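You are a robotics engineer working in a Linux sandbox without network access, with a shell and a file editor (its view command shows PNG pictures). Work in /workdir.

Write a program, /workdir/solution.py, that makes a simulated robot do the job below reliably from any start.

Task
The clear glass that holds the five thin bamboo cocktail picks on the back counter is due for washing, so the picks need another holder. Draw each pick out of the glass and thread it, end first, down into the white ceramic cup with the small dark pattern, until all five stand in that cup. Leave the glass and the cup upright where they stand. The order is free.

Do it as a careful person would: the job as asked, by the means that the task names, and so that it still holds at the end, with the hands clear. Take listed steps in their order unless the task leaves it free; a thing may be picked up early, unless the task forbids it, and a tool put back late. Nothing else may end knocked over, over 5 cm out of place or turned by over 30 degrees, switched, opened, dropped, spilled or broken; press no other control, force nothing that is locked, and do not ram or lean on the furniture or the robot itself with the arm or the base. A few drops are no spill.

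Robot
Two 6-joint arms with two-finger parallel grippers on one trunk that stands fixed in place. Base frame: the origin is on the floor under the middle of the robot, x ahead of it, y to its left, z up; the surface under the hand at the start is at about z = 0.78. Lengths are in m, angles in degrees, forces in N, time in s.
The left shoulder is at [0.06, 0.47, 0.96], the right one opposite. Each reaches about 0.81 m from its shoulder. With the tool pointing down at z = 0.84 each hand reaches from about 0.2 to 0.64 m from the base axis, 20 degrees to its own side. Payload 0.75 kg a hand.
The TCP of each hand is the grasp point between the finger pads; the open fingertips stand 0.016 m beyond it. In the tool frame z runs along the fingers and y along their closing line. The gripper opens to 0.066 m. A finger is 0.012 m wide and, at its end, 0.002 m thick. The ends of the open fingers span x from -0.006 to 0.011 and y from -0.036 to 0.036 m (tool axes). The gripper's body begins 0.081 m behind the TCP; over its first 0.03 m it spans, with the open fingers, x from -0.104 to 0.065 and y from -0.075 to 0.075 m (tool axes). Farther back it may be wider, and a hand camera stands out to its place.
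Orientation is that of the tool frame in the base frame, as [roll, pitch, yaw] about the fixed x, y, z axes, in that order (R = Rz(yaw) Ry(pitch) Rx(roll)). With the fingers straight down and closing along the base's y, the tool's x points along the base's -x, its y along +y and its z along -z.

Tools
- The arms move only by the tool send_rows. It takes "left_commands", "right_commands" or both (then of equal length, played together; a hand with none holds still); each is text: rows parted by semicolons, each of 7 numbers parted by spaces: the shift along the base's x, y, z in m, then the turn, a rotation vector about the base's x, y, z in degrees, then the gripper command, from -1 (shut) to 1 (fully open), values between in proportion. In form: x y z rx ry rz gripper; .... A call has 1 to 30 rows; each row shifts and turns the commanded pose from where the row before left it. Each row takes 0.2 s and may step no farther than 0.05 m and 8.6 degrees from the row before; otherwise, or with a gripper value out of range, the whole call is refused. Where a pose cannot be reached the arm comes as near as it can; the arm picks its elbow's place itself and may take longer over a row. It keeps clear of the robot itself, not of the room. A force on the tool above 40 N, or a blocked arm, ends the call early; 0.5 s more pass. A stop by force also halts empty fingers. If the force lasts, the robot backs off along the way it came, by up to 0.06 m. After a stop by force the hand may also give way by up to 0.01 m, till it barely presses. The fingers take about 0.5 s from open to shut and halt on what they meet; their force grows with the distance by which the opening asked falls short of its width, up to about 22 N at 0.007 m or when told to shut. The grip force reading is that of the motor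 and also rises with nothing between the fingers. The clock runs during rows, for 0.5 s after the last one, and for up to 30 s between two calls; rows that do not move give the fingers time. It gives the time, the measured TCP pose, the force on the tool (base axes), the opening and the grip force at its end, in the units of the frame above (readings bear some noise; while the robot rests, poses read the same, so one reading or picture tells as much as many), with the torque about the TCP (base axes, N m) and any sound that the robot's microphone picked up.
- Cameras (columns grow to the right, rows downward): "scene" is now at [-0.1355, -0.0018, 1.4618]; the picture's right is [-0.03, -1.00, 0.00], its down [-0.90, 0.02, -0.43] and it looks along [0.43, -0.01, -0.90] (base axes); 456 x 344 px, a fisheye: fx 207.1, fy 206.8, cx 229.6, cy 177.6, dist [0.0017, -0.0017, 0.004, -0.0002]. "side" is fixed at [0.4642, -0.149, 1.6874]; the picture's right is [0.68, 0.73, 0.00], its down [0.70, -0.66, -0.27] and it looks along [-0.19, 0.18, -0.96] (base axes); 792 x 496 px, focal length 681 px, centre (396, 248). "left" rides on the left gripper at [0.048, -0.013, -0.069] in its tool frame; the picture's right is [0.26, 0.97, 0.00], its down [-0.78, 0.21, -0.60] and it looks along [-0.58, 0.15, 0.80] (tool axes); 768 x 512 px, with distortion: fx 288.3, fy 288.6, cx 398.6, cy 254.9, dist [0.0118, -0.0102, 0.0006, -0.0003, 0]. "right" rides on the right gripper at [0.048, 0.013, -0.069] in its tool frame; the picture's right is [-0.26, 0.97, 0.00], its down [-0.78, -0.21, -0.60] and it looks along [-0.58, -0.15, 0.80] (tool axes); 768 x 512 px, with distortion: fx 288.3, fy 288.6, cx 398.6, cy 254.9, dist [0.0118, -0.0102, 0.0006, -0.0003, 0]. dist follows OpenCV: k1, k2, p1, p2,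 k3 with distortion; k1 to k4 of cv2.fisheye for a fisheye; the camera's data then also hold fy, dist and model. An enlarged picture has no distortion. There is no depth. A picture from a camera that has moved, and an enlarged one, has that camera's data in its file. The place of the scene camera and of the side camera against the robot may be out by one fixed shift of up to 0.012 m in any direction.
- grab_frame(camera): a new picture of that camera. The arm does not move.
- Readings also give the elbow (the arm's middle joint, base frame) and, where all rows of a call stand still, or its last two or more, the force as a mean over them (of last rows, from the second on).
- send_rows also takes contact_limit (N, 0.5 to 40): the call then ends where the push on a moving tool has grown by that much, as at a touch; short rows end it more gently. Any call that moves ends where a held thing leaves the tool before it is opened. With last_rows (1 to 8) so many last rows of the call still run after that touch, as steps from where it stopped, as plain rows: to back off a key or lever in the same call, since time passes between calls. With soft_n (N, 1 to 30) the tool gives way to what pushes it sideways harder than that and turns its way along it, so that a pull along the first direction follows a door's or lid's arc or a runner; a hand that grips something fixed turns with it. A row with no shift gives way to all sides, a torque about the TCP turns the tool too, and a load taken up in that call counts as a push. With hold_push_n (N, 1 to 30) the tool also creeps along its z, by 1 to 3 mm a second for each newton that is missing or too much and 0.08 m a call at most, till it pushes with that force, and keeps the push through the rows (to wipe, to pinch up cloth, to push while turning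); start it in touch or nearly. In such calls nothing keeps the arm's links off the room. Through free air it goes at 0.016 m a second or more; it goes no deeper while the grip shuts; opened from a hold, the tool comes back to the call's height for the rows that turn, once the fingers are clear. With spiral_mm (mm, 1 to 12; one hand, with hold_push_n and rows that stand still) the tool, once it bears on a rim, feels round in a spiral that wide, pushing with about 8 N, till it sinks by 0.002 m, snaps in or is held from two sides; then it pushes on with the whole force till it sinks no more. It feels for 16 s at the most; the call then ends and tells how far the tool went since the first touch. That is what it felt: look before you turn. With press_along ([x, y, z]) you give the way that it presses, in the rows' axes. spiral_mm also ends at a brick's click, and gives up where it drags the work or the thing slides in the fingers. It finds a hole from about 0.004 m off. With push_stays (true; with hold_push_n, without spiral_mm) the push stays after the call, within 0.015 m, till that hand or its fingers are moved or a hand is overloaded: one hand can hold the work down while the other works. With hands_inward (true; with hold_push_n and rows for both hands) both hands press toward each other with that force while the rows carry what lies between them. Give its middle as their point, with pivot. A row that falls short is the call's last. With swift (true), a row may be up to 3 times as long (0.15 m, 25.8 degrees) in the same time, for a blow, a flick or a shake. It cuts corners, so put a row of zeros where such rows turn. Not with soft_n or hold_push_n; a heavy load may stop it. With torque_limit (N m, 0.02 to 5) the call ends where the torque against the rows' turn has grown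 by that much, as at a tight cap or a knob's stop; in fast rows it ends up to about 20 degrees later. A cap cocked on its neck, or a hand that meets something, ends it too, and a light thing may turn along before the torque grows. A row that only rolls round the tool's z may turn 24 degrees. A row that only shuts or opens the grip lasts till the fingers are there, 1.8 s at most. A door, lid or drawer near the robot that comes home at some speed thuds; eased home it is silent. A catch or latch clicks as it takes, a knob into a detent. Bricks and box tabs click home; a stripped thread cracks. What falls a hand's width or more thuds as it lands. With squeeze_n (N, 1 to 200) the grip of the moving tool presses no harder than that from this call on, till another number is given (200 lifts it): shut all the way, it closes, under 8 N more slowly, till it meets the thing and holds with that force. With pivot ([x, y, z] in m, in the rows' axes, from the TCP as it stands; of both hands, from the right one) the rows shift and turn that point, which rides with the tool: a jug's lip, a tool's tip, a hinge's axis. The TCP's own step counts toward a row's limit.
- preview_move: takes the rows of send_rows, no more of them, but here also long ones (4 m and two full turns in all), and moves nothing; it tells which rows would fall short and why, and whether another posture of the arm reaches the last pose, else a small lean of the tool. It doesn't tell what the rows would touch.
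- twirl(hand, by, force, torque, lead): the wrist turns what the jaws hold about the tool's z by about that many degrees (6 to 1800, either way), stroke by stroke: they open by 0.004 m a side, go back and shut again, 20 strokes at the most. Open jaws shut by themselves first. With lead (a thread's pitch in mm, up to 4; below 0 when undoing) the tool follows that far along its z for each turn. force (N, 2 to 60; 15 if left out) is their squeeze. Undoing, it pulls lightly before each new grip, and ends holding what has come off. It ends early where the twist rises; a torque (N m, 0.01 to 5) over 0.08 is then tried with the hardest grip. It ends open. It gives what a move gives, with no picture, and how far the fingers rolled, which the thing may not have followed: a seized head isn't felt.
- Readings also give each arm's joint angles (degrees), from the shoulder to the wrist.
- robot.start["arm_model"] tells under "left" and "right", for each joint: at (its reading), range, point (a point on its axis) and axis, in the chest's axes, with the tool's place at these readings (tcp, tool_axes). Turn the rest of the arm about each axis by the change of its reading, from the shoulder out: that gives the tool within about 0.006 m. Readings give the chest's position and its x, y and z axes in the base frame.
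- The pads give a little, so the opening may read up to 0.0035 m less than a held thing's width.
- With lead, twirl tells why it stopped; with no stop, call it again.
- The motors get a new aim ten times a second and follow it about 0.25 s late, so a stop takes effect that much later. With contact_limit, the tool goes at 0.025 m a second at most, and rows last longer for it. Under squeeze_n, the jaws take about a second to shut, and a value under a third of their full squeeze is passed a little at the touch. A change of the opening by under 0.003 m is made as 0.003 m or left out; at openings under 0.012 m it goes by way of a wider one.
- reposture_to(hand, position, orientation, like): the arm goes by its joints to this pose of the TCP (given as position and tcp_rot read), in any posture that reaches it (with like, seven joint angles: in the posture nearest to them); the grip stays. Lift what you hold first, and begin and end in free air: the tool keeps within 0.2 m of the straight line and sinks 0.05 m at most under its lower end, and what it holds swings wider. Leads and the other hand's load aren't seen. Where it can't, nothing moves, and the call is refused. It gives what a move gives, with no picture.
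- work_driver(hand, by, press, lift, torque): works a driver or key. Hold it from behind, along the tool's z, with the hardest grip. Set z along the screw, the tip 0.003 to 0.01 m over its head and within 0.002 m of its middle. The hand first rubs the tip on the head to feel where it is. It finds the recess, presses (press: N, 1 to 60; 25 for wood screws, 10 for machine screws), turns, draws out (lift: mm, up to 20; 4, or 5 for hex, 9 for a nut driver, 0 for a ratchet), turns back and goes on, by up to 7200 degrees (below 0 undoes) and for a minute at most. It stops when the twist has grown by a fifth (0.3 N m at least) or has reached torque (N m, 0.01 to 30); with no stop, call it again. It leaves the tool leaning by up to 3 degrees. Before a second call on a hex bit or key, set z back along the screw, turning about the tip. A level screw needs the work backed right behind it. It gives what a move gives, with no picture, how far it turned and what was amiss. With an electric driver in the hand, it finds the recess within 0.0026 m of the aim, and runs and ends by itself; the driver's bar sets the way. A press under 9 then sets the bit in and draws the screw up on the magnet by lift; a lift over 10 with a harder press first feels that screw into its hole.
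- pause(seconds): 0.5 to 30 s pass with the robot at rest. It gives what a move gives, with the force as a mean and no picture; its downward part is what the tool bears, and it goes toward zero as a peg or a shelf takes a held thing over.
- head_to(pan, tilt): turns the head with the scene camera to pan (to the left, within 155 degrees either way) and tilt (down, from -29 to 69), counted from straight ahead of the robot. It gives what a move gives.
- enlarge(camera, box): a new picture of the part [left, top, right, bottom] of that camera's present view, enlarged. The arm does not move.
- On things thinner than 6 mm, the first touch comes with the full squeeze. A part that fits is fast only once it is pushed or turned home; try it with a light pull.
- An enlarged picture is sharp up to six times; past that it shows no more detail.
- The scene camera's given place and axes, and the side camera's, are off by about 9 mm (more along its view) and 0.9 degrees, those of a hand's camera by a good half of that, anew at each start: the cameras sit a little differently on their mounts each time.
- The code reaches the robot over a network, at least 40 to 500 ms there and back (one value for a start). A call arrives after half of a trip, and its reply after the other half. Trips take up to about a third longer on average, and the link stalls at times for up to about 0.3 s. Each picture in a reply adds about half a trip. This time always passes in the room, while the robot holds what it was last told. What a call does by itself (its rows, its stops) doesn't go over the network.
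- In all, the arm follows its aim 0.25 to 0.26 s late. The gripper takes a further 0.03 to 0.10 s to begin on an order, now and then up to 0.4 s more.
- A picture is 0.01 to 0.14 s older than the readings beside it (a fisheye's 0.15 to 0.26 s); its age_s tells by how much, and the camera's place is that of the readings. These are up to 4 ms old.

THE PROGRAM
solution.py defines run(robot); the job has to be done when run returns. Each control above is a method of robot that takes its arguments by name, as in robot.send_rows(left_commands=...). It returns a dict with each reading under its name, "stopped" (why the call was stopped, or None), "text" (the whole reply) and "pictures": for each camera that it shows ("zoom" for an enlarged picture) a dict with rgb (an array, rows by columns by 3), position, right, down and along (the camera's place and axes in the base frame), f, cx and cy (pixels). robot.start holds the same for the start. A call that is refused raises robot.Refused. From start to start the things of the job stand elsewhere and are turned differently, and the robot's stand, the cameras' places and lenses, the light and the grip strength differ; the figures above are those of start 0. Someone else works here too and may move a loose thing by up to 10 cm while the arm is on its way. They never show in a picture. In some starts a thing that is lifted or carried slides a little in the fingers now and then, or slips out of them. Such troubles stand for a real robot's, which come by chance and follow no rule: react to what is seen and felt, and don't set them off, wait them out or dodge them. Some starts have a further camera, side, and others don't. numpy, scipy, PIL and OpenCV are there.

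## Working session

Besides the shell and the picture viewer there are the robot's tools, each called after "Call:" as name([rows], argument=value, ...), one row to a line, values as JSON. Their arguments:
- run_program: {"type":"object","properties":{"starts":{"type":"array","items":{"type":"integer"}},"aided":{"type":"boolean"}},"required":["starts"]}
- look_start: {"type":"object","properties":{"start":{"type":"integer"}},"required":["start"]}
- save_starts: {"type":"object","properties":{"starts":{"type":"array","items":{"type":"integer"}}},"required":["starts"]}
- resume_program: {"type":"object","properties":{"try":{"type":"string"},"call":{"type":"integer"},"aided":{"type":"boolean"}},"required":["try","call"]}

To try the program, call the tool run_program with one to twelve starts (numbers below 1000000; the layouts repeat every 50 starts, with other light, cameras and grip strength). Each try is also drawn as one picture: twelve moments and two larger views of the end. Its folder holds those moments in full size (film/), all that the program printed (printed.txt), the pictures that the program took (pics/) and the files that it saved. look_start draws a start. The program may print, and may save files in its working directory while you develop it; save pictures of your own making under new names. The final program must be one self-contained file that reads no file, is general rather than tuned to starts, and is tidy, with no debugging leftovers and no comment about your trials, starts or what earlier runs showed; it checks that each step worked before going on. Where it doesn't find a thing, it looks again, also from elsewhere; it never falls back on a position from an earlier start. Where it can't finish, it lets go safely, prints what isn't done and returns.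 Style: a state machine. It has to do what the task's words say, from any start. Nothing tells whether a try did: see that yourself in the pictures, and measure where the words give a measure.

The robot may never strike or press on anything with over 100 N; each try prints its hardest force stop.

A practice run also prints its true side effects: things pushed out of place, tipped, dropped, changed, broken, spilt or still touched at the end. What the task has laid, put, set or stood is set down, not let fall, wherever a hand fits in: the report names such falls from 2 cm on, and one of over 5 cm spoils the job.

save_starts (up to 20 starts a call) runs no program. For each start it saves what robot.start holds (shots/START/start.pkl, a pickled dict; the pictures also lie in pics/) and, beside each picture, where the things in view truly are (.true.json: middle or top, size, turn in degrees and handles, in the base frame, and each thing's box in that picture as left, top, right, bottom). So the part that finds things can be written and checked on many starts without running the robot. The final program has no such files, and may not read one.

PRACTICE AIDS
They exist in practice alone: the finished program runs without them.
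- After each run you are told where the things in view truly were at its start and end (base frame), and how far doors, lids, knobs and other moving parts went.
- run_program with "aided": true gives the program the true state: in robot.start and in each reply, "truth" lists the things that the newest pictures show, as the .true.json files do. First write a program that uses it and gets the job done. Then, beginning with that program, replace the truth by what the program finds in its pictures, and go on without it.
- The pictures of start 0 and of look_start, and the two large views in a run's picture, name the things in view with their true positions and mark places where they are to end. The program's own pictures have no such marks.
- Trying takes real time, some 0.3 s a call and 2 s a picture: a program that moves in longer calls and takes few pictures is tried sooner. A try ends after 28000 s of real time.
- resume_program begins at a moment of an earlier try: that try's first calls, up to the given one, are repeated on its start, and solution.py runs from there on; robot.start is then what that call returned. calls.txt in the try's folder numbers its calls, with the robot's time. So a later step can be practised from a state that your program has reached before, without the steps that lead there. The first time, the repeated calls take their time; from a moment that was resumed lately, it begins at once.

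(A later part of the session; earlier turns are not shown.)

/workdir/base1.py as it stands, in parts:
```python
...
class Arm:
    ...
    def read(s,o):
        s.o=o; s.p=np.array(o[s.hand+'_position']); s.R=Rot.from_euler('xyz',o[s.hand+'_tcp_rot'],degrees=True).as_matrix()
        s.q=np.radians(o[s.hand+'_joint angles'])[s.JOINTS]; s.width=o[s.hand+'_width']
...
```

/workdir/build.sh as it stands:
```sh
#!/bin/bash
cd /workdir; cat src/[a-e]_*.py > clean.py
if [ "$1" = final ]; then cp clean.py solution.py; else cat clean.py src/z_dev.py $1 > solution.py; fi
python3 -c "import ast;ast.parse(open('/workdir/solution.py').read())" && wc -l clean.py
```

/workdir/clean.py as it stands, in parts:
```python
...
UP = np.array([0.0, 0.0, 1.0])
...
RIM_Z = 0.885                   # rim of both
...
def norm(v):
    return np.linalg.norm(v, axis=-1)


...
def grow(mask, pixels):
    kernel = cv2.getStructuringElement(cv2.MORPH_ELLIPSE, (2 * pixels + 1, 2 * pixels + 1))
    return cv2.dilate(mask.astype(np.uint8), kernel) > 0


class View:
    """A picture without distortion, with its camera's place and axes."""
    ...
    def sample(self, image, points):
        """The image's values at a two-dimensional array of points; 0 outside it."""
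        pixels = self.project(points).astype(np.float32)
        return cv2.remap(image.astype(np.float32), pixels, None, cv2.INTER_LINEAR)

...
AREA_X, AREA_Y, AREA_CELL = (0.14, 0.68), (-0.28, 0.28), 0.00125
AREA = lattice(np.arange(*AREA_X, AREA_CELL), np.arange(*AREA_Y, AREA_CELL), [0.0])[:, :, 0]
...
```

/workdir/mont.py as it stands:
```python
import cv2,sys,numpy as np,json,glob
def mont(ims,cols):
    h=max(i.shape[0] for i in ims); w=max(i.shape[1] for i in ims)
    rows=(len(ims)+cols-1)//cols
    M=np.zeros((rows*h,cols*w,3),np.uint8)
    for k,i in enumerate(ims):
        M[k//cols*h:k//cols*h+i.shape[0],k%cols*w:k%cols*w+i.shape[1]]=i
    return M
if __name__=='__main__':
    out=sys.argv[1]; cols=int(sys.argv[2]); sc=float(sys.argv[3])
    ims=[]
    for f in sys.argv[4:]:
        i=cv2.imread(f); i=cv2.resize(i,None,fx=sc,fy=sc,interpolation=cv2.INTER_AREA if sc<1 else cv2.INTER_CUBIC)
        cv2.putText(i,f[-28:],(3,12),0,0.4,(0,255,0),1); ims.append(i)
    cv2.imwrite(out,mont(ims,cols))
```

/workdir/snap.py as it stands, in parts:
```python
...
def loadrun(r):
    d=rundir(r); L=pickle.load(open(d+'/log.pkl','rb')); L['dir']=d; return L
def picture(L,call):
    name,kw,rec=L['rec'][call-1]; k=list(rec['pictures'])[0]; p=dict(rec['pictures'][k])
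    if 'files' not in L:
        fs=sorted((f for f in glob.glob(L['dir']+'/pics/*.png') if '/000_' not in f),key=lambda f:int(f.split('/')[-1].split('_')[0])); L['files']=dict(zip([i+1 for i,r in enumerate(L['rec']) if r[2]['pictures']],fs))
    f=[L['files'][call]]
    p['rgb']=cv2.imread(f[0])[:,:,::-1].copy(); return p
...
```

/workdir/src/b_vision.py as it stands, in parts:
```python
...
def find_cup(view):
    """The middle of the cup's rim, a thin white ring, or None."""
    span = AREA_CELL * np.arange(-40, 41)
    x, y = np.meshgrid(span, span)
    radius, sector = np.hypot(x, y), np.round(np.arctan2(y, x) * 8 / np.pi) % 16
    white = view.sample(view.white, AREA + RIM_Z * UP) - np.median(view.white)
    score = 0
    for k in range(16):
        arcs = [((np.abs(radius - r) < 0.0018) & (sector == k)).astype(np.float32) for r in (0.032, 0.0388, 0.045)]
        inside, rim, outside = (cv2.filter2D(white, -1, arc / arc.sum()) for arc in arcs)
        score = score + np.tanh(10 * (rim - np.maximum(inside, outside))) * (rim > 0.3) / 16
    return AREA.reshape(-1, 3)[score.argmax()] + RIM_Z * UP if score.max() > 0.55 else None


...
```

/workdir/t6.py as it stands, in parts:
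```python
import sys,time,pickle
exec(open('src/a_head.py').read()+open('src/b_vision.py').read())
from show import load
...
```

Call:
run_program(starts=[11,12,13,14,15,16,17,18,19,20,22,23])

```text
start 11: the program ran to its end; ended at 243 s after 147 calls; force stops 0; side effects: none; picture: runs/011_start11/film.png
truly, at the start (base frame, m): bamboo pick middle [0.349, -0.04, 0.858], turned 116.0 degrees; patterned cup middle [0.375, 0.045, 0.832], turned 43.0 degrees; bamboo pick middle [0.371, -0.04, 0.858], turned 65.0 degrees; bamboo pick middle [0.385, -0.057, 0.858], turned 13.0 degrees; bamboo pick middle [0.38, -0.079, 0.858], turned -38.0 degrees; bamboo pick middle [0.36, -0.089, 0.858], turned -90.0 degrees; garnish jar middle [0.36, -0.268, 0.842], turned 60.0 degrees; water glass middle [0.36, -0.063, 0.833], turned -90.0 degrees; syrup squeeze bottle middle [0.5, -0.332, 0.897], turned -90.0 degrees; garnish jar middle [0.37, -0.395, 0.837], turned 80.0 degrees; garnish jar middle [0.38, -0.474, 0.835], turned -90.0 degrees; chopping board middle [0.37, 0.37, 0.786], turned -89.0 degrees; rocks glass middle [0.59, 0.255, 0.824], turned -90.0 degrees; garnish jar middle [0.56, -0.474, 0.88], turned 160.0 degrees; herb liqueur bottle middle [0.7, -0.161, 0.888], turned -103.0 degrees; rolled towel middle [0.36, 0.45, 0.814], turned -76.0 degrees
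truly, at the end (base frame, m): bamboo pick middle [0.355, 0.064, 0.857], turned 128.0 degrees; patterned cup middle [0.375, 0.045, 0.832], turned 43.0 degrees; bamboo pick middle [0.359, 0.023, 0.857], turned 61.0 degrees; bamboo pick middle [0.402, 0.037, 0.856], turned 59.0 degrees; bamboo pick middle [0.346, 0.042, 0.857], turned -102.0 degrees; bamboo pick middle [0.389, 0.021, 0.856], turned -123.0 degrees; garnish jar middle [0.37, -0.395, 0.837], turned 80.0 degrees; garnish jar middle [0.36, -0.268, 0.842], turned 60.0 degrees; garnish jar middle [0.38, -0.474, 0.835], turned -90.0 degrees; rolled towel middle [0.36, 0.45, 0.814], turned -76.0 degrees; syrup squeeze bottle middle [0.5, -0.332, 0.897], turned -90.0 degrees; chopping board middle [0.37, 0.37, 0.786], turned -89.0 degrees; garnish jar middle [0.372, -0.566, 0.83], turned 120.0 degrees; garnish jar middle [0.56, -0.474, 0.88], turned 160.0 degrees; rocks glass middle [0.59, 0.345, 0.824], turned -90.0 degrees; rocks glass middle [0.59, 0.435, 0.824], turned -90.0 degrees
All 5 picks stand in the cup.
t=242 calls 147 set rec * * * * * fin

start 12: the program ran to its end; ended at 249 s after 147 calls; force stops 0; side effects: none; picture: runs/011_start12/film.png
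truly, at the start (base frame, m): bamboo pick middle [0.399, -0.09, 0.858], turned 116.0 degrees; patterned cup middle [0.456, -0.008, 0.832], turned 98.0 degrees; bamboo pick middle [0.421, -0.09, 0.858], turned 65.0 degrees; bamboo pick middle [0.435, -0.107, 0.858], turned 13.0 degrees; bamboo pick middle [0.43, -0.129, 0.858], turned -38.0 degrees; bamboo pick middle [0.41, -0.139, 0.858], turned -90.0 degrees; garnish jar middle [0.41, -0.318, 0.842], turned 60.0 degrees; garnish jar middle [0.42, -0.445, 0.837], turned 80.0 degrees; syrup squeeze bottle middle [0.55, -0.382, 0.897], turned -90.0 degrees; water glass middle [0.41, -0.113, 0.833], turned -90.0 degrees; garnish jar middle [0.43, -0.524, 0.835], turned -90.0 degrees; garnish jar middle [0.61, -0.524, 0.88], turned 160.0 degrees; garnish jar middle [0.422, -0.616, 0.83], turned 120.0 degrees; chopping board middle [0.42, 0.32, 0.786], turned -89.0 degrees
truly, at the end (base frame, m): bamboo pick middle [0.437, 0.011, 0.856], turned 127.0 degrees; patterned cup middle [0.456, -0.008, 0.832], turned 98.0 degrees; bamboo pick middle [0.441, -0.029, 0.856], turned 47.0 degrees; bamboo pick middle [0.461, -0.037, 0.857], turned 27.0 degrees; bamboo pick middle [0.432, -0.019, 0.856], turned -92.0 degrees; bamboo pick middle [0.481, -0.023, 0.857], turned -133.0 degrees; garnish jar middle [0.41, -0.318, 0.842], turned 60.0 degrees; garnish jar middle [0.42, -0.445, 0.837], turned 80.0 degrees; rolled towel middle [0.41, 0.4, 0.814], turned -76.0 degrees; chopping board middle [0.42, 0.32, 0.786], turned -89.0 degrees; garnish jar middle [0.43, -0.524, 0.835], turned -90.0 degrees; syrup squeeze bottle middle [0.55, -0.382, 0.897], turned -90.0 degrees; water glass middle [0.41, -0.113, 0.833], turned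 -91.0 degrees; garnish jar middle [0.422, -0.616, 0.83], turned 120.0 degrees; garnish jar middle [0.61, -0.524, 0.88], turned 160.0 degrees; rocks glass middle [0.64, 0.385, 0.824], turned -90.0 degrees
All 5 picks stand in the cup.
t=249 calls 147 set rec * * * * * fin

start 13: the program ran to its end; ended at 256 s after 147 calls; force stops 0; side effects: none; picture: runs/011_start13/film.png
truly, at the start (base frame, m): bamboo pick middle [0.399, -0.04, 0.858], turned 116.0 degrees; patterned cup middle [0.385, 0.04, 0.832], turned -97.0 degrees; bamboo pick middle [0.421, -0.04, 0.858], turned 65.0 degrees; bamboo pick middle [0.435, -0.057, 0.858], turned 13.0 degrees; bamboo pick middle [0.43, -0.079, 0.858], turned -38.0 degrees; bamboo pick middle [0.41, -0.089, 0.858], turned -90.0 degrees; garnish jar middle [0.41, -0.268, 0.842], turned 60.0 degrees; water glass middle [0.41, -0.063, 0.833], turned -90.0 degrees; garnish jar middle [0.42, -0.395, 0.837], turned 80.0 degrees; syrup squeeze bottle middle [0.55, -0.332, 0.897], turned -90.0 degrees; garnish jar middle [0.43, -0.474, 0.835], turned -90.0 degrees; chopping board middle [0.42, 0.37, 0.786], turned -89.0 degrees
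truly, at the end (base frame, m): bamboo pick middle [0.399, 0.017, 0.856], turned 129.0 degrees; patterned cup middle [0.385, 0.04, 0.832], turned -97.0 degrees; bamboo pick middle [0.358, 0.046, 0.856], turned 58.0 degrees; bamboo pick middle [0.368, 0.064, 0.856], turned 47.0 degrees; bamboo pick middle [0.411, 0.047, 0.855], turned -37.0 degrees; bamboo pick middle [0.374, 0.016, 0.857], turned -122.0 degrees; garnish jar middle [0.42, -0.395, 0.837], turned 80.0 degrees; garnish jar middle [0.41, -0.268, 0.842], turned 60.0 degrees; garnish jar middle [0.43, -0.474, 0.835], turned -90.0 degrees; rolled towel middle [0.41, 0.45, 0.814], turned -76.0 degrees; syrup squeeze bottle middle [0.55, -0.332, 0.897], turned -90.0 degrees; chopping board middle [0.42, 0.37, 0.786], turned -89.0 degrees; garnish jar middle [0.422, -0.566, 0.83], turned 120.0 degrees; garnish jar middle [0.61, -0.474, 0.88], turned 160.0 degrees; rocks glass middle [0.64, 0.345, 0.824], turned -90.0 degrees; water glass middle [0.409, -0.064, 0.833], turned -91.0 degrees
All 5 picks stand in the cup.
t=256 calls 147 set rec * * * * * fin

start 14: the program ran to its end; ended at 214 s after 122 calls; force stops 0; side effects: none; picture: runs/011_start14/film.png
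truly, at the start (base frame, m): bamboo pick middle [0.399, -0.09, 0.858], turned 116.0 degrees; patterned cup middle [0.353, 0.01, 0.832], turned 177.0 degrees; bamboo pick middle [0.421, -0.09, 0.858], turned 65.0 degrees; bamboo pick middle [0.435, -0.107, 0.858], turned 13.0 degrees; bamboo pick middle [0.43, -0.129, 0.858], turned -38.0 degrees; bamboo pick middle [0.41, -0.139, 0.858], turned -90.0 degrees; water glass middle [0.41, -0.113, 0.833], turned -90.0 degrees; garnish jar middle [0.41, -0.318, 0.842], turned 60.0 degrees; garnish jar middle [0.42, -0.445, 0.837], turned 80.0 degrees; syrup squeeze bottle middle [0.55, -0.382, 0.897], turned -90.0 degrees; chopping board middle [0.42, 0.32, 0.786], turned -89.0 degrees; rocks glass middle [0.64, 0.205, 0.824], turned -90.0 degrees; rolled towel middle [0.41, 0.4, 0.814], turned -76.0 degrees
truly, at the end (base frame, m): bamboo pick middle [0.397, -0.09, 0.858], turned 116.0 degrees; patterned cup middle [0.353, 0.01, 0.832], turned 177.0 degrees; bamboo pick middle [0.341, -0.014, 0.856], turned 59.0 degrees; bamboo pick middle [0.436, -0.106, 0.858], turned 13.0 degrees; bamboo pick middle [0.43, -0.128, 0.858], turned -38.0 degrees; bamboo pick middle [0.346, 0.037, 0.857], turned -121.0 degrees; garnish jar middle [0.41, -0.318, 0.842], turned 60.0 degrees; garnish jar middle [0.42, -0.445, 0.837], turned 80.0 degrees; rolled towel middle [0.41, 0.4, 0.814], turned -76.0 degrees; chopping board middle [0.42, 0.32, 0.786], turned -89.0 degrees; garnish jar middle [0.43, -0.524, 0.835], turned -90.0 degrees; syrup squeeze bottle middle [0.55, -0.382, 0.897], turned -90.0 degrees; garnish jar middle [0.422, -0.616, 0.83], turned 120.0 degrees; water glass middle [0.41, -0.113, 0.833], turned -90.0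 degrees; garnish jar middle [0.61, -0.524, 0.88], turned 160.0 degrees; rocks glass middle [0.64, 0.295, 0.824], turned -90.0 degrees
Not done: only 0 of the 5 picks are seen to stand in the cup.
t=214 calls 122 set rec * * sur rec sur rec sur rec sur rec sur rec fin

start 15: the program ran to its end; ended at 240 s after 145 calls; force stops 0; side effects: none; picture: runs/011_start15/film.png
truly, at the start (base frame, m): bamboo pick middle [0.349, -0.09, 0.858], turned 116.0 degrees; patterned cup middle [0.266, -0.089, 0.832], turned -82.0 degrees; bamboo pick middle [0.371, -0.09, 0.858], turned 65.0 degrees; bamboo pick middle [0.385, -0.107, 0.858], turned 13.0 degrees; bamboo pick middle [0.38, -0.129, 0.858], turned -38.0 degrees; bamboo pick middle [0.36, -0.139, 0.858], turned -90.0 degrees; garnish jar middle [0.36, -0.318, 0.842], turned 60.0 degrees; syrup squeeze bottle middle [0.5, -0.382, 0.897], turned -90.0 degrees; garnish jar middle [0.37, -0.445, 0.837], turned 80.0 degrees; rolled towel middle [0.36, 0.4, 0.814], turned -76.0 degrees; rocks glass middle [0.59, 0.475, 0.824], turned -90.0 degrees; garnish jar middle [0.38, -0.524, 0.835], turned -90.0 degrees; jigger middle [0.53, 0.58, 0.83], turned -90.0 degrees; rocks glass middle [0.59, 0.385, 0.824], turned -90.0 degrees; garnish jar middle [0.56, -0.524, 0.88], turned 160.0 degrees; chopping board middle [0.37, 0.32, 0.786], turned -89.0 degrees
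truly, at the end (base frame, m): bamboo pick middle [0.26, -0.065, 0.856], turned 116.0 degrees; patterned cup middle [0.266, -0.089, 0.832], turned -82.0 degrees; bamboo pick middle [0.294, -0.096, 0.856], turned 61.0 degrees; bamboo pick middle [0.239, -0.088, 0.856], turned 61.0 degrees; bamboo pick middle [0.281, -0.065, 0.857], turned 60.0 degrees; bamboo pick middle [0.256, -0.114, 0.857], turned -120.0 degrees; garnish jar middle [0.36, -0.318, 0.842], turned 60.0 degrees; garnish jar middle [0.37, -0.445, 0.837], turned 80.0 degrees; rolled towel middle [0.36, 0.4, 0.814], turned -76.0 degrees; syrup squeeze bottle middle [0.5, -0.382, 0.897], turned -90.0 degrees; garnish jar middle [0.38, -0.524, 0.835], turned -90.0 degrees; chopping board middle [0.37, 0.32, 0.786], turned -89.0 degrees; garnish jar middle [0.56, -0.524, 0.88], turned 160.0 degrees; water glass middle [0.361, -0.114, 0.833], turned -91.0 degrees; garnish jar middle [0.372, -0.616, 0.83], turned 120.0 degrees; rocks glass middle [0.59, 0.385, 0.824], turned -90.0 degrees
All 5 picks stand in the cup.
t=239 calls 145 set rec * * * * * fin

start 16: the program ran to its end; ended at 259 s after 151 calls; force stops 0; side effects: none; picture: runs/011_start16/film.png
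truly, at the start (base frame, m): bamboo pick middle [0.449, 0.01, 0.858], turned 116.0 degrees; patterned cup middle [0.397, 0.096, 0.832], turned 101.0 degrees; bamboo pick middle [0.471, 0.01, 0.858], turned 65.0 degrees; bamboo pick middle [0.485, -0.007, 0.858], turned 13.0 degrees; bamboo pick middle [0.48, -0.029, 0.858], turned -38.0 degrees; bamboo pick middle [0.46, -0.039, 0.858], turned -90.0 degrees; garnish jar middle [0.46, -0.218, 0.842], turned 60.0 degrees; water glass middle [0.46, -0.013, 0.833], turned -90.0 degrees; garnish jar middle [0.47, -0.345, 0.837], turned 80.0 degrees; syrup squeeze bottle middle [0.6, -0.282, 0.897], turned -90.0 degrees
truly, at the end (base frame, m): bamboo pick middle [0.417, 0.077, 0.857], turned 133.0 degrees; patterned cup middle [0.397, 0.096, 0.832], turned 101.0 degrees; bamboo pick middle [0.369, 0.103, 0.856], turned 57.0 degrees; bamboo pick middle [0.377, 0.09, 0.853], turned 48.0 degrees; bamboo pick middle [0.393, 0.072, 0.854], turned -7.0 degrees; bamboo pick middle [0.377, 0.081, 0.856], turned -122.0 degrees; garnish jar middle [0.47, -0.345, 0.837], turned 80.0 degrees; garnish jar middle [0.46, -0.218, 0.842], turned 60.0 degrees; garnish jar middle [0.48, -0.424, 0.835], turned -90.0 degrees; rolled towel middle [0.46, 0.5, 0.814], turned -76.0 degrees; chopping board middle [0.47, 0.42, 0.786], turned -89.0 degrees; garnish jar middle [0.472, -0.516, 0.83], turned 120.0 degrees; syrup squeeze bottle middle [0.6, -0.282, 0.897], turned -90.0 degrees; garnish jar middle [0.66, -0.424, 0.88], turned 160.0 degrees; garnish jar middle [0.46, -0.634, 0.822], turned 140.0 degrees; water glass middle [0.46, -0.013, 0.833], turned -90.0 degrees
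All 5 picks stand in the cup.
t=259 calls 151 set rec * * * * * fin

start 17: the program ran to its end; ended at 257 s after 150 calls; force stops 0; side effects: none; picture: runs/011_start17/film.png
truly, at the start (base frame, m): bamboo pick middle [0.399, -0.04, 0.858], turned 116.0 degrees; patterned cup middle [0.501, 0.039, 0.832], turned -87.0 degrees; bamboo pick middle [0.421, -0.04, 0.858], turned 65.0 degrees; bamboo pick middle [0.435, -0.057, 0.858], turned 13.0 degrees; bamboo pick middle [0.43, -0.079, 0.858], turned -38.0 degrees; bamboo pick middle [0.41, -0.089, 0.858], turned -90.0 degrees; water glass middle [0.41, -0.063, 0.833], turned -90.0 degrees; garnish jar middle [0.41, -0.268, 0.842], turned 60.0 degrees; garnish jar middle [0.42, -0.395, 0.837], turned 80.0 degrees; syrup squeeze bottle middle [0.55, -0.332, 0.897], turned -90.0 degrees; chopping board middle [0.42, 0.37, 0.786], turned -89.0 degrees
truly, at the end (base frame, m): bamboo pick middle [0.509, 0.062, 0.854], turned 148.0 degrees; patterned cup middle [0.501, 0.039, 0.832], turned -87.0 degrees; bamboo pick middle [0.52, 0.058, 0.857], turned 46.0 degrees; bamboo pick middle [0.483, 0.053, 0.854], turned -59.0 degrees; bamboo pick middle [0.526, 0.033, 0.856], turned -13.0 degrees; bamboo pick middle [0.51, 0.014, 0.856], turned -25.0 degrees; garnish jar middle [0.42, -0.395, 0.837], turned 80.0 degrees; garnish jar middle [0.41, -0.268, 0.842], turned 60.0 degrees; garnish jar middle [0.43, -0.474, 0.835], turned -90.0 degrees; rolled towel middle [0.41, 0.45, 0.814], turned -76.0 degrees; syrup squeeze bottle middle [0.55, -0.332, 0.897], turned -90.0 degrees; chopping board middle [0.42, 0.37, 0.786], turned -89.0 degrees; garnish jar middle [0.422, -0.566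, 0.83], turned 120.0 degrees; garnish jar middle [0.61, -0.474, 0.88], turned 160.0 degrees; water glass middle [0.41, -0.063, 0.833], turned -90.0 degrees; rocks glass middle [0.64, 0.345, 0.824], turned -90.0 degrees
All 5 picks stand in the cup.
t=257 calls 150 set rec * * * * * fin

start 18: the program ran to its end; ended at 283 s after 150 calls; force stops 0; side effects: none; picture: runs/011_start18/film.png
truly, at the start (base frame, m): bamboo pick middle [0.399, -0.09, 0.858], turned 116.0 degrees; patterned cup middle [0.329, -0.006, 0.832], turned 4.0 degrees; bamboo pick middle [0.421, -0.09, 0.858], turned 65.0 degrees; bamboo pick middle [0.435, -0.107, 0.858], turned 13.0 degrees; bamboo pick middle [0.43, -0.129, 0.858], turned -38.0 degrees; bamboo pick middle [0.41, -0.139, 0.858], turned -90.0 degrees; garnish jar middle [0.41, -0.318, 0.842], turned 60.0 degrees; water glass middle [0.41, -0.113, 0.833], turned -90.0 degrees; syrup squeeze bottle middle [0.55, -0.382, 0.897], turned -90.0 degrees; garnish jar middle [0.42, -0.445, 0.837], turned 80.0 degrees; garnish jar middle [0.43, -0.524, 0.835], turned -90.0 degrees; chopping board middle [0.42, 0.32, 0.786], turned -89.0 degrees; garnish jar middle [0.61, -0.524, 0.88], turned 160.0 degrees; herb liqueur bottle middle [0.75, -0.211, 0.888], turned -103.0 degrees
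truly, at the end (base frame, m): bamboo pick middle [0.342, -0.03, 0.857], turned 123.0 degrees; patterned cup middle [0.329, -0.006, 0.832], turned 4.0 degrees; bamboo pick middle [0.307, -0.021, 0.856], turned 67.0 degrees; bamboo pick middle [0.321, -0.033, 0.857], turned 8.0 degrees; bamboo pick middle [0.355, -0.001, 0.856], turned -34.0 degrees; bamboo pick middle [0.344, 0.018, 0.857], turned -122.0 degrees; garnish jar middle [0.41, -0.318, 0.842], turned 60.0 degrees; garnish jar middle [0.42, -0.445, 0.837], turned 80.0 degrees; rolled towel middle [0.41, 0.4, 0.814], turned -76.0 degrees; syrup squeeze bottle middle [0.55, -0.382, 0.897], turned -90.0 degrees; garnish jar middle [0.43, -0.524, 0.835], turned -90.0 degrees; chopping board middle [0.42, 0.32, 0.786], turned -89.0 degrees; water glass middle [0.416, -0.118, 0.833], turned -91.0 degrees; garnish jar middle [0.422, -0.616, 0.83], turned 120.0 degrees; garnish jar middle [0.61, -0.524, 0.88], turned 160.0 degrees; rocks glass middle [0.64, 0.385, 0.824], turned -90.0 degrees
All 5 picks stand in the cup.
t=283 calls 150 set rec * * * * * fin

start 19: the program ran to its end; ended at 245 s after 147 calls; force stops 0; side effects: none; picture: runs/011_start19/film.png
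truly, at the start (base frame, m): bamboo pick middle [0.449, -0.09, 0.858], turned 116.0 degrees; patterned cup middle [0.503, -0.007, 0.832], turned 79.0 degrees; bamboo pick middle [0.471, -0.09, 0.858], turned 65.0 degrees; bamboo pick middle [0.485, -0.107, 0.858], turned 13.0 degrees; bamboo pick middle [0.48, -0.129, 0.858], turned -38.0 degrees; bamboo pick middle [0.46, -0.139, 0.858], turned -90.0 degrees; garnish jar middle [0.46, -0.318, 0.842], turned 60.0 degrees; water glass middle [0.46, -0.113, 0.833], turned -90.0 degrees; garnish jar middle [0.47, -0.445, 0.837], turned 80.0 degrees; syrup squeeze bottle middle [0.6, -0.382, 0.897], turned -90.0 degrees; garnish jar middle [0.48, -0.524, 0.835], turned -90.0 degrees; chopping board middle [0.47, 0.32, 0.786], turned -89.0 degrees
truly, at the end (base frame, m): bamboo pick middle [0.481, -0.018, 0.856], turned 44.0 degrees; patterned cup middle [0.503, -0.007, 0.832], turned 79.0 degrees; bamboo pick middle [0.517, -0.034, 0.856], turned 35.0 degrees; bamboo pick middle [0.488, 0.011, 0.856], turned 39.0 degrees; bamboo pick middle [0.494, -0.026, 0.853], turned -29.0 degrees; bamboo pick middle [0.478, 0.003, 0.856], turned -132.0 degrees; garnish jar middle [0.46, -0.318, 0.842], turned 60.0 degrees; garnish jar middle [0.47, -0.445, 0.837], turned 80.0 degrees; rolled towel middle [0.46, 0.4, 0.814], turned -76.0 degrees; chopping board middle [0.47, 0.32, 0.786], turned -89.0 degrees; garnish jar middle [0.48, -0.524, 0.835], turned -90.0 degrees; syrup squeeze bottle middle [0.6, -0.382, 0.897], turned -90.0 degrees; water glass middle [0.461, -0.113, 0.833], turned -90.0 degrees; garnish jar middle [0.472, -0.616, 0.83], turned 120.0 degrees; garnish jar middle [0.66, -0.524, 0.88], turned 160.0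 degrees
All 5 picks stand in the cup.
t=245 calls 147 set rec * * * * * fin

start 20: the program ran to its end; ended at 261 s after 149 calls; force stops 0; side effects: none; picture: runs/011_start20/film.png
truly, at the start (base frame, m): bamboo pick middle [0.399, -0.04, 0.858], turned 116.0 degrees; patterned cup middle [0.394, 0.03, 0.832], turned -180.0 degrees; bamboo pick middle [0.421, -0.04, 0.858], turned 65.0 degrees; bamboo pick middle [0.435, -0.057, 0.858], turned 13.0 degrees; bamboo pick middle [0.43, -0.079, 0.858], turned -38.0 degrees; bamboo pick middle [0.41, -0.089, 0.858], turned -90.0 degrees; garnish jar middle [0.41, -0.268, 0.842], turned 60.0 degrees; garnish jar middle [0.42, -0.395, 0.837], turned 80.0 degrees; syrup squeeze bottle middle [0.55, -0.332, 0.897], turned -90.0 degrees; water glass middle [0.41, -0.063, 0.833], turned -90.0 degrees; garnish jar middle [0.43, -0.474, 0.835], turned -90.0 degrees; garnish jar middle [0.61, -0.474, 0.88], turned 160.0 degrees; garnish jar middle [0.422, -0.566, 0.83], turned 120.0 degrees; chopping board middle [0.42, 0.37, 0.786], turned -89.0 degrees
truly, at the end (base frame, m): bamboo pick middle [0.382, 0.053, 0.856], turned 122.0 degrees; patterned cup middle [0.394, 0.03, 0.832], turned -180.0 degrees; bamboo pick middle [0.379, 0.007, 0.857], turned 53.0 degrees; bamboo pick middle [0.419, 0.02, 0.856], turned 38.0 degrees; bamboo pick middle [0.367, 0.039, 0.857], turned -124.0 degrees; bamboo pick middle [0.416, 0.012, 0.856], turned -138.0 degrees; garnish jar middle [0.42, -0.395, 0.837], turned 80.0 degrees; garnish jar middle [0.41, -0.268, 0.842], turned 60.0 degrees; garnish jar middle [0.43, -0.474, 0.835], turned -90.0 degrees; rolled towel middle [0.41, 0.45,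 0.814], turned -76.0 degrees; chopping board middle [0.42, 0.37, 0.786], turned -89.0 degrees; syrup squeeze bottle middle [0.55, -0.332, 0.897], turned -90.0 degrees; garnish jar middle [0.422, -0.566, 0.83], turned 120.0 degrees; garnish jar middle [0.61, -0.474, 0.88], turned 160.0 degrees; rocks glass middle [0.64, 0.345, 0.824], turned -90.0 degrees; rocks glass middle [0.64, 0.435, 0.824], turned -90.0 degrees
All 5 picks stand in the cup.
t=260 calls 149 set rec * * * * * fin

start 22: the program ran to its end; ended at 309 s after 151 calls; force stops 0; side effects: none; picture: runs/011_start22/film.png
truly, at the start (base frame, m): bamboo pick middle [0.349, -0.04, 0.858], turned 116.0 degrees; patterned cup middle [0.415, 0.055, 0.832], turned 91.0 degrees; bamboo pick middle [0.371, -0.04, 0.858], turned 65.0 degrees; bamboo pick middle [0.385, -0.057, 0.858], turned 13.0 degrees; bamboo pick middle [0.38, -0.079, 0.858], turned -38.0 degrees; bamboo pick middle [0.36, -0.089, 0.858], turned -90.0 degrees; water glass middle [0.36, -0.063, 0.833], turned -90.0 degrees; garnish jar middle [0.36, -0.268, 0.842], turned 60.0 degrees; syrup squeeze bottle middle [0.5, -0.332, 0.897], turned -90.0 degrees; garnish jar middle [0.37, -0.395, 0.837], turned 80.0 degrees; chopping board middle [0.37, 0.37, 0.786], turned -89.0 degrees; rocks glass middle [0.59, 0.255, 0.824], turned -90.0 degrees; garnish jar middle [0.38, -0.474, 0.835], turned -90.0 degrees
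truly, at the end (base frame, m): bamboo pick middle [0.43, 0.032, 0.857], turned 132.0 degrees; patterned cup middle [0.415, 0.055, 0.832], turned 91.0 degrees; bamboo pick middle [0.395, 0.047, 0.854], turned 53.0 degrees; bamboo pick middle [0.442, 0.046, 0.856], turned 56.0 degrees; bamboo pick middle [0.407, 0.03, 0.856], turned -163.0 degrees; bamboo pick middle [0.389, 0.067, 0.856], turned -116.0 degrees; garnish jar middle [0.37, -0.395, 0.837], turned 80.0 degrees; garnish jar middle [0.36, -0.268, 0.842], turned 60.0 degrees; syrup squeeze bottle middle [0.5, -0.332, 0.897], turned -90.0 degrees; garnish jar middle [0.38, -0.474, 0.835], turned -90.0 degrees; rolled towel middle [0.36, 0.45, 0.814], turned -76.0 degrees; chopping board middle [0.37, 0.37, 0.786], turned -89.0 degrees; garnish jar middle [0.372, -0.566, 0.83], turned 120.0 degrees; garnish jar middle [0.56, -0.474, 0.88], turned 160.0 degrees; rocks glass middle [0.59, 0.345, 0.824], turned -90.0 degrees; rocks glass middle [0.59, 0.435, 0.824], turned -90.0 degrees
All 5 picks stand in the cup.
t=309 calls 151 set rec * * * * * fin

start 23: the program ran to its end; ended at 251 s after 149 calls; force stops 0; side effects: none; picture: runs/011_start23/film.png
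truly, at the start (base frame, m): bamboo pick middle [0.449, 0.01, 0.858], turned 116.0 degrees; patterned cup middle [0.5, 0.088, 0.832], turned -92.0 degrees; bamboo pick middle [0.471, 0.01, 0.858], turned 65.0 degrees; bamboo pick middle [0.485, -0.007, 0.858], turned 13.0 degrees; bamboo pick middle [0.48, -0.029, 0.858], turned -38.0 degrees; bamboo pick middle [0.46, -0.039, 0.858], turned -90.0 degrees; garnish jar middle [0.46, -0.218, 0.842], turned 60.0 degrees; water glass middle [0.46, -0.013, 0.833], turned -90.0 degrees; garnish jar middle [0.47, -0.345, 0.837], turned 80.0 degrees; syrup squeeze bottle middle [0.6, -0.282, 0.897], turned -90.0 degrees; garnish jar middle [0.48, -0.424, 0.835], turned -90.0 degrees; chopping board middle [0.47, 0.42, 0.786], turned -89.0 degrees
truly, at the end (base frame, m): bamboo pick middle [0.48, 0.103, 0.856], turned 146.0 degrees; patterned cup middle [0.5, 0.088, 0.832], turned -91.0 degrees; bamboo pick middle [0.514, 0.066, 0.855], turned 47.0 degrees; bamboo pick middle [0.522, 0.105, 0.856], turned -41.0 degrees; bamboo pick middle [0.475, 0.093, 0.855], turned -48.0 degrees; bamboo pick middle [0.504, 0.099, 0.849], turned -29.0 degrees; garnish jar middle [0.47, -0.345, 0.837], turned 80.0 degrees; garnish jar middle [0.48, -0.424, 0.835], turned -90.0 degrees; garnish jar middle [0.46, -0.218, 0.842], turned 60.0 degrees; rolled towel middle [0.46, 0.5, 0.814], turned -76.0 degrees; garnish jar middle [0.472, -0.516, 0.83], turned 120.0 degrees; chopping board middle [0.47, 0.42, 0.786], turned -89.0 degrees; syrup squeeze bottle middle [0.6, -0.282, 0.897], turned -90.0 degrees; garnish jar middle [0.66, -0.424, 0.88], turned 160.0 degrees; garnish jar middle [0.46, -0.634, 0.822], turned 140.0 degrees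; water glass middle [0.457, -0.019, 0.833], turned -85.0 degrees
All 5 picks stand in the cup.
t=251 calls 149 set rec * * * * * fin
```

```bash
cd /workdir && python3 dig.py 011; grep -n "find_cup\|^[A-Z]" runs/011_start14/log.txt | tr '\n' ' ' | cut -c1-2000
```

```text
011_start11 unloc 0/40 innov<2.4 looks 11 bad 0 held 2,4,3,2,4 relz 7,6,5,4,6 r<19 n=555555
011_start12 unloc 0/40 innov<2.5 looks 11 bad 0 held 2,6,2,4,7 relz 9,4,6,6,4 r<16 n=555555
011_start13 unloc 0/40 innov<4.0 looks 11 bad 0 held 0,10,4,2,4 relz 5,3,3,3,6 r<19 n=555555
011_start14 unloc 0/38 innov<3.4 looks 4 bad 0 held 9,3 relz 6,3 r<15 n=55000000
011_start15 unloc 0/39 innov<2.6 looks 10 bad 0 held 2,4,4,6,4 relz 4,5,5,5,4 r<16 n=555555
011_start16 unloc 0/42 innov<2.9 looks 13 bad 0 held 2,4,4,3,0 relz 5,3,2,4,10 r<17 n=555554
011_start17 unloc 0/41 innov<2.4 looks 11 bad 0 held 0,0,18,0,0,2 relz 8,7,6,6,3 r<18 n=555555
011_start18 unloc 0/41 innov<4.8 looks 11 bad 0 held 0,4,8,15,0,8 relz 6,4,5,6,2 r<18 n=555555
011_start19 unloc 0/40 innov<5.7 looks 11 bad 0 held 14,1,0,3,4 relz 5,4,4,-1,-1 r<17 n=555555
011_start20 unloc 0/41 innov<2.6 looks 12 bad 0 held 3,4,1,3,7 relz 8,4,-0,7,4 r<17 n=555555
011_start22 unloc 0/42 innov<1.9 looks 13 bad 0 held 0,6,1,4,8 relz 6,7,2,4,2 r<16 n=555555
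011_start23 unloc 2/41 innov<3.0 looks 12 bad 0 held 2,1,6,4,13 relz 8,4,5,8,11 r<16 n=555555
1:SET_UP 4:   find_cup [341.3  17.5] 20:RECOGNISE 21:   find_cup [355.   22.5] 29:CHOOSE 32:APPROACH 43:DRAW 47:CARRY 51:   find_cup [355.   22.5] 54:THREAD 58:   find_cup None 62:SURVEY 75:RECOGNISE 76:   find_cup [355.   21.2] 84:CHOOSE 87:APPROACH 98:DRAW 102:CARRY 106:   find_cup [355.   21.2] 109:THREAD 113:   find_cup None 117:SURVEY 130:RECOGNISE 131:   find_cup None 134:SURVEY 146:RECOGNISE 147:   find_cup None 150:SURVEY 162:RECOGNISE 163:   find_cup None 166:SURVEY 178:RECOGNISE 179:   find_cup None 182:SURVEY 194:RECOGNISE 195:   find_cup None 198:SURVEY 210:RECOGNISE 211:   find_cup None 214:FINISH 
```

```bash
cd /workdir && cat > t18.py <<'EOF'
from snap import *
L=loadrun('011_start14')
ims=[]
for k in (0,):
    pass
heads=[i+1 for i,r in enumerate(L['rec']) if r[0]=='enlarge']
print(heads)
for c in (heads[0],heads[4],heads[7],heads[-1]):
    im=picture(L,c)['rgb'][:,:,::-1]; print(im.shape); ims.append(cv2.resize(im,None,fx=0.6,fy=0.6,interpolation=cv2.INTER_AREA))
cv2.imwrite('v/a.png',mont(ims,2))
EOF
python3 t18.py
```

```text
[4, 15, 25, 28, 41, 51, 54, 67, 78, 89, 100, 111, 122]
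(456, 456, 3)
(456, 456, 3)
(456, 456, 3)
(456, 456, 3)
```

View /workdir/v/a.png

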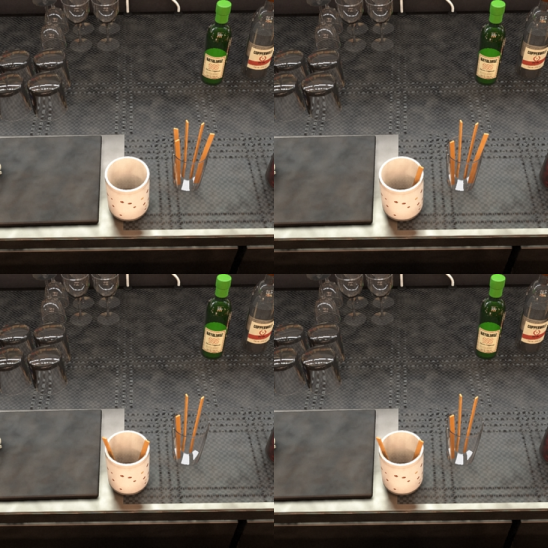

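```bash
cd /workdir && cat > t19.py <<'EOF'
from snap import *
import re,os
def score_map(view):
    span = AREA_CELL * np.arange(-40, 41)
    x, y = np.meshgrid(span, span)
    radius, sector = np.hypot(x, y), np.round(np.arctan2(y, x) * 8 / np.pi) % 16
    white = view.sample(view.white, AREA + RIM_Z * UP) - np.median(view.white)
    score = 0; parts=[]
    for k in range(16):
        arcs = [((np.abs(radius - r) < 0.0018) & (sector == k)).astype(np.float32) for r in (0.032, 0.0388, 0.045)]
        inside, rim, outside = (cv2.filter2D(white, -1, arc / arc.sum()) for arc in arcs)
        score = score + np.tanh(10 * (rim - np.maximum(inside, outside))) * (rim > 0.3) / 16
        parts.append((inside,rim,outside))
    return score,np.array(parts)
def heads(r):
    L=loadrun(r); S=[s for s in L['snap'] if s['tag']=='survey']; cam=S[0]['views'][-1]; cup=S[0]['cup']
    for i,rec in enumerate(L['rec']):
        if rec[0]=='enlarge':
            v=View(picture(L,i+1)); v.place,v.axes=cam[1],cam[2]; prev=L['rec'][i-1][0]
            yield i+1,v,cup,prev
if __name__=='__main__':
  for d in sorted(glob.glob('runs/011_*')+glob.glob('runs/010_*')):
    out={'free':[], 'held':[], 'low':[]}; fal=[]
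    L=loadrun(d[5:]); sv={s['views'][-1][0] for s in L['snap'] if s['tag']=='survey'}
    for call,v,cup,prev in heads(d[5:]):
        if not(call in sv or prev=='grab_frame'): continue
        sc,_=score_map(v); dist=norm((AREA-cup)[...,:2])
        out['free' if call in sv else 'held'].append(sc[dist<0.006].max()); fal.append(sc[dist>0.012].max())
    print(d[5:],'free',np.round(np.array(out['free'])*100).astype(int),'held',np.round(np.array(out['held'])*100).astype(int),'false max %.2f'%max(fal))
EOF
python3 t19.py
```

```text
010_start0 free [98 98 98 98 97 97] held [98 98 98 96 97] false max 0.33
010_start10 free [100  94  93  90  90  80] held [100  87  93  90  79] false max 0.27
010_start4 free [99 98 98 94 93 94] held [99 98 98 95 94] false max 0.27
010_start5 free [99 99 99 98 86 86] held [100  87  99  98  87] false max 0.35
010_start6 free [99 94 93 81 81 81 83] held [99 94 83 79 80] false max 0.31
010_start7 free [99 79 78 78 77 78] held [99 81 81 78 80] false max 0.35
010_start8 free [99 93 86 79 78 77] held [99 93 79 76 78] false max 0.31
010_start9 free [98 91 72 59 58 56] held [98 91 72 59 58] false max 0.29
011_start11 free [100 100 100  93  93  99] held [100 100 100  95  94] false max 0.36
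011_start12 free [98 99 98 97 97 97] held [99 99 98 98 97] false max 0.33
011_start13 free [99 92 94 96 95 80] held [99 93 94 95 93] false max 0.34
011_start14 free [94 79 53 52 52 52 52 52] held [82 79] false max 0.27
011_start15 free [99 93 87 86 81 75] held [83 93 87 81 81] false max 0.34
011_start16 free [92 78 71 71 69 69] held [93 80 73 69 63] false max 0.36
011_start17 free [97 98 99 96 87 88] held [98 99 99 99 96 84] false max 0.28
011_start18 free [98 88 77 71 71 72] held [98 88 77 69 69 74] false max 0.29
011_start19 free [95 94 83 84 84 83] held [96 95 85 84 86] false max 0.32
011_start20 free [99 74 74 72 72 69] held [99 76 78 73 74] false max 0.27
011_start22 free [100  93  93  93  93  93] held [100  83  93  93  92] false max 0.31
011_start23 free [97 96 85 79 80 80] held [97 96 85 78 78] false max 0.32
```

```bash
cd /workdir && cat > t20.py <<'EOF'
from t19 import *
def variants(view):
    span = AREA_CELL * np.arange(-40, 41)
    x, y = np.meshgrid(span, span)
    radius, sector = np.hypot(x, y), np.round(np.arctan2(y, x) * 8 / np.pi) % 16
    white = view.sample(view.white, AREA + RIM_Z * UP) - np.median(view.white)
    free = 1.001-view.sample(grow(view.wood>0,1), AREA + RIM_Z * UP)
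    S=np.zeros((5,)+white.shape)
    for k in range(16):
        arcs = [((np.abs(radius - r) < 0.0018) & (sector == k)).astype(np.float32) for r in (0.032, 0.0388, 0.045)]
        inside, rim, outside = (cv2.filter2D(white, -1, arc / arc.sum()) for arc in arcs)
        t=np.tanh(10 * (rim - np.maximum(inside, outside))) * (rim > 0.3)
        S[0]+=t; S[1]+=np.maximum(t,0); S[2]+=np.maximum(t,-0.3)
        inside, rim, outside = (cv2.filter2D(white*free, -1, arc)/cv2.filter2D(free,-1,arc) for arc in arcs)
        t=np.tanh(10 * (rim - np.maximum(inside, outside))) * (rim > 0.3)
        S[3]+=t; S[4]+=np.maximum(t,-0.3)
    return S/16
T=[];F=[]
for r in ('010_start9','011_start14','011_start16','011_start18','011_start20','011_start11','010_start7','010_start5'):
    L=loadrun(r); sv={s['views'][-1][0] for s in L['snap'] if s['tag']=='survey'}; t=[];f=[]
    for call,v,cup,prev in heads(r):
        if not(call in sv or prev=='grab_frame'): continue
        S=variants(v); dist=norm((AREA-cup)[...,:2]); t.append(S[:,dist<0.006].max(1)); f.append(S[:,dist>0.012].max(1))
    print(r,np.round(100*np.min(t,0)),np.round(100*np.max(f,0)))
EOF
python3 t20.py
```

```text
010_start9 [56. 68. 65. 76. 76.] [29. 36. 31. 33. 33.]
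011_start14 [52. 69. 63. 90. 90.] [27. 37. 31. 30. 31.]
011_start16 [63. 68. 65. 78. 78.] [36. 46. 38. 38. 40.]
011_start18 [69. 75. 73. 85. 89.] [29. 38. 31. 31. 35.]
011_start20 [69. 81. 77. 96. 96.] [27. 37. 32. 25. 30.]
011_start11 [ 93.  93.  93. 100. 100.] [36. 37. 36. 39. 39.]
010_start7 [77. 86. 82. 99. 99.] [35. 40. 35. 35. 35.]
010_start5 [86. 86. 86. 98. 98.] [35. 37. 35. 35. 35.]
```

```bash
cd /workdir && python3 - <<'EOF'
p='src/b_vision.py'; s=open(p).read()
s=s.replace("""    score = 0
    for k in range(16):
        arcs = [((np.abs(radius - r) < 0.0018) & (sector == k)).astype(np.float32) for r in (0.032, 0.0388, 0.045)]
        inside, rim, outside = (cv2.filter2D(white, -1, arc / arc.sum()) for arc in arcs)
""","""    bare = 1.001 - view.sample(grow(view.wood > 0, 1), AREA + RIM_Z * UP)
    score = 0
    for k in range(16):
        arcs = [((np.abs(radius - r) < 0.0018) & (sector == k)).astype(np.float32) for r in (0.032, 0.0388, 0.045)]
        inside, rim, outside = (cv2.filter2D(white * bare, -1, arc) / cv2.filter2D(bare, -1, arc) for arc in arcs)
""").replace("score.max() > 0.55","score.max() > 0.52")
open(p,'w').write(s)
EOF
./build.sh; for s in 18 23; do echo == $s; grep -v "locate\|support\|cpu\|mount\|find_cup" runs/011_start$s/log.txt | grep -A7 "^  cup\|^DRAW" | grep -v "^--\|CUP \|^[A-Z]" | grep "cup \|out \|chose\|grip\|held\|move" | awk '/grip 0.0/{g=2} /move/{if(g>0){print substr($0,1,130);g=0};next} {print}' | cut -c1-150; done
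```

```text
1015 clean.py
== 18
  cup [347.5 -12.5 885. ] glass [ 435.5 -124.7  885. ] snap 0
     out  top[446 -92 927] tilt 6 az 80
     out  top[ 456 -144  927] tilt 7 az -41
     out  top[ 431 -160  927] tilt 7 az -97
     out  top[ 465 -116  927] tilt 6 az 18
     out  top[415 -92 927] tilt 7 az 134
  chose left top[415 -92 927] tilt 7 az 134 depth 0.014 inhand 25 misalign 10 yaw 2 clear 9.8
   #23 grip 0.0 -> 0.002 23.4
   #24 t50 left move True [0.411, -0.088, 1.073] lean 39 err [ 1.7 -2.3 -6.8] [0.7 0.6 0.4] sag [-0.4  0.8  0.2  1.7  0.8 -1.3] w 
   held [0.1 0.  0.3] [0.1 0.  0.3] snap 4
  cup [348.8 -13.8 885. ] glass [ 437.5 -128.1  885. ] snap 5
     out  top[ 430 -158  927] tilt 6 az -106
     out  top[446 -92 927] tilt 7 az 67
     out  top[ 459 -113  926] tilt 10 az 60
     out  top[ 464 -110  927] tilt 7 az 38
  chose right top[ 430 -158  927] tilt 6 az -106 depth 0.014 inhand 17 misalign 10 yaw 49 clear 14.0
   #49 grip 0.0 -> 0.002 23.0
   #50 t98 right move True [0.429, -0.149, 1.074] lean 23 err [3.  3.2 1.2] [ 0.4 -0.2 -0.7] sag [-0.5  0.8 -0.3  1.   1.1 -0.4] w
   held [ 3.5 -0.  -1.5] [-0.6 -0.  -0.4] snap 8
  cup [348.8 -12.5 885. ] glass [ 435.9 -131.1  885. ] snap 9
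     out  top[445 -92 927] tilt 5 az 74
     out  top[ 463 -110  927] tilt 6 az 38
     out  top[ 460 -113  926] tilt 10 az 57
  chose right top[445 -92 927] tilt 5 az 74 depth 0.014 inhand 21 misalign 10 yaw 3 clear 2.8
   #75 grip 0.0 -> 0.002 23.6
   #76 t147 right move True [0.447, -0.1, 1.074] lean 16 err [2.2 0.2 1.2] [ 0.4 -0.4 -0.5] sag [-0.3  0.3  0.6  0.8 -0.4 -0.3] w 
   held [ 7.9  0.  -0.7] [ 0.1 -0.   2.7] snap 12
  cup [347.5 -12.5 885. ] glass [ 452.8 -138.8  885. ] snap 13
     out  top[ 465 -112  927] tilt 7 az 30
     out  top[ 459 -115  927] tilt 8 az 110
  chose right top[ 459 -115  927] tilt 8 az 110 depth 0.014 inhand 5 misalign 90 yaw 9 clear -0.8
   #101 grip 0.0 -> 0.0059 23.1
   #102 t197 right move True [0.457, -0.129, 1.073] lean 9 err [ 4.1  3.2 -3. ] [ 0.2  0.1 -0.3] sag [-0.4  1.1 -0.3  0.8  0.3 -0.
   held [15.1  0.  -0.3] [-1.5  0.   2.2] snap 16
  cup [347.5 -13.8 885. ] glass [ 444.5 -138.1  885. ] snap 18
     out  top[ 471 -111  926] tilt 10 az 45
  chose right top[ 471 -111  926] tilt 10 az 45 depth 0.014 inhand 17 misalign 0 yaw 17 clear 14.4
   #130 grip 0.0 -> 0.002 22.7
   #131 t250 right move True [0.46, -0.121, 1.075] lean 10 err [ 2.3  0.8 -2.8] [-0.1  0.1 -0.2] sag [-0.3  0.7  0.7  0.5 -0.4 -0.
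   held [ 6.8 -0.  -3.2] [-1.2 -0.  -0.5] snap 21
  cup [347.5 -12.5 885. ] glass [ 444.5 -138.1  885. ] snap 22
== 23
  cup [516.3  87.5 885. ] glass [475.5 -16.9 885. ] snap 0
     out  top[488  14 928] tilt 5 az 78
     out  top[507  -9 927] tilt 6 az 13
     out  top[474 -53 927] tilt 6 az -94
     out  top[458  14 927] tilt 6 az 119
     out  top[499 -39 927] tilt 6 az -48
  chose left top[458  14 927] tilt 6 az 119 depth 0.014 inhand 17 misalign 0 yaw 12 clear 8.8
   #21 grip 0.0 -> 0.0018 31.6
   #22 t41 left move True [0.455, 0.011, 1.072] lean 27 err [ 3.4 -2.8 -6.1] [0.5 0.2 0.6] sag [-0.4  1.4 -0.6  1.2  0.6 -0.9] w 0
   held [ 2.1 -0.   0.5] [ 0.1 -0.   1.1] snap 3
  cup [515.   87.5 885. ] glass [474.1 -17.8 885. ] snap 4
     out  top[488  14 927] tilt 5 az 67
     out  top[500 -38 927] tilt 6 az -36
     out  top[507  -9 927] tilt 7 az 13
     out  top[473 -53 927] tilt 6 az -97
  chose left top[488  14 927] tilt 5 az 67 depth 0.014 inhand 21 misalign 80 yaw 8 clear 14.1
   #47 grip 0.0 -> 0.0059 32.0
   #48 t85 left move True [0.477, 0.013, 1.074] lean 29 err [ 1.8 -2.9 -5.9] [0.4 0.6 0.2] sag [-0.4  1.1  0.2  0.9  0.1 -0.6] w 0
   held [0.4 0.  1.1] [0.4 0.  1.1] snap 7
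  cup [515.   87.5 885. ] glass [486.4 -29.8 885. ] snap 8
     out  top[509   4 923] tilt 15 az 57
     out  top[516 -19 921] tilt 18 az 20
     out  top[459  23 920] tilt 19 az 136
  chose left top[459  23 920] tilt 19 az 136 depth 0.014 inhand 17 misalign 0 yaw 69 clear 14.4
   #77 grip 0.0 -> 0.0018 32.1
   #78 t132 left move True [0.446, 0.039, 1.069] lean 30 err [ 1.5 -3.3 -3.3] [-0.   0.5 -0.4] sag [ 0.1  0.7  0.6 -0.6 -0.5  0.3]
   held [ 4.4 -0.  -4.4] [-1.6  0.  -2.4] snap 13
  cup [515.   88.7 885. ] glass [482.2 -31.  885. ] snap 14
     out  top[509   4 923] tilt 16 az 54
     out  top[518 -17 920] tilt 19 az 22
  chose left top[509   4 923] tilt 16 az 54 depth 0.014 inhand 25 misalign 10 yaw 17 clear 5.6
   #103 grip 0.0 -> 0.0018 32.1
   #104 t177 left move True [0.493, 0.002, 1.068] lean 36 err [ 2.9 -2.3 -4.7] [0.4 0.3 0.4] sag [-0.4  1.4 -0.4  1.1  0.5 -0.6] w
   held [ 3.   1.5 -2.2] [-0.7 -0.2 -0.3] snap 17
  cup [515.   88.7 885. ] glass [480.1 -26.4 885. ] snap 18
     out  top[517  -1 913] tilt 27 az 34
  chose left top[517  -1 913] tilt 27 az 34 depth 0.009 inhand 37 misalign 70 yaw 36 clear 8.5
   #129 grip 0.0 -> 0.0 30.1
   #130 t221 left move True [0.534, 0.029, 1.066] lean 37 err [  1.9  -0.9 -10.1] [0.6 0.9 0.2] sag [-0.3  1.   0.5  0.8 -0.2 -0.7
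   held [  1.2   0.  -13.4] [-7.1 -0.  -6.9] snap 21
  cup [515.   88.7 885. ] glass [480.1 -26.4 885. ] snap 22
```

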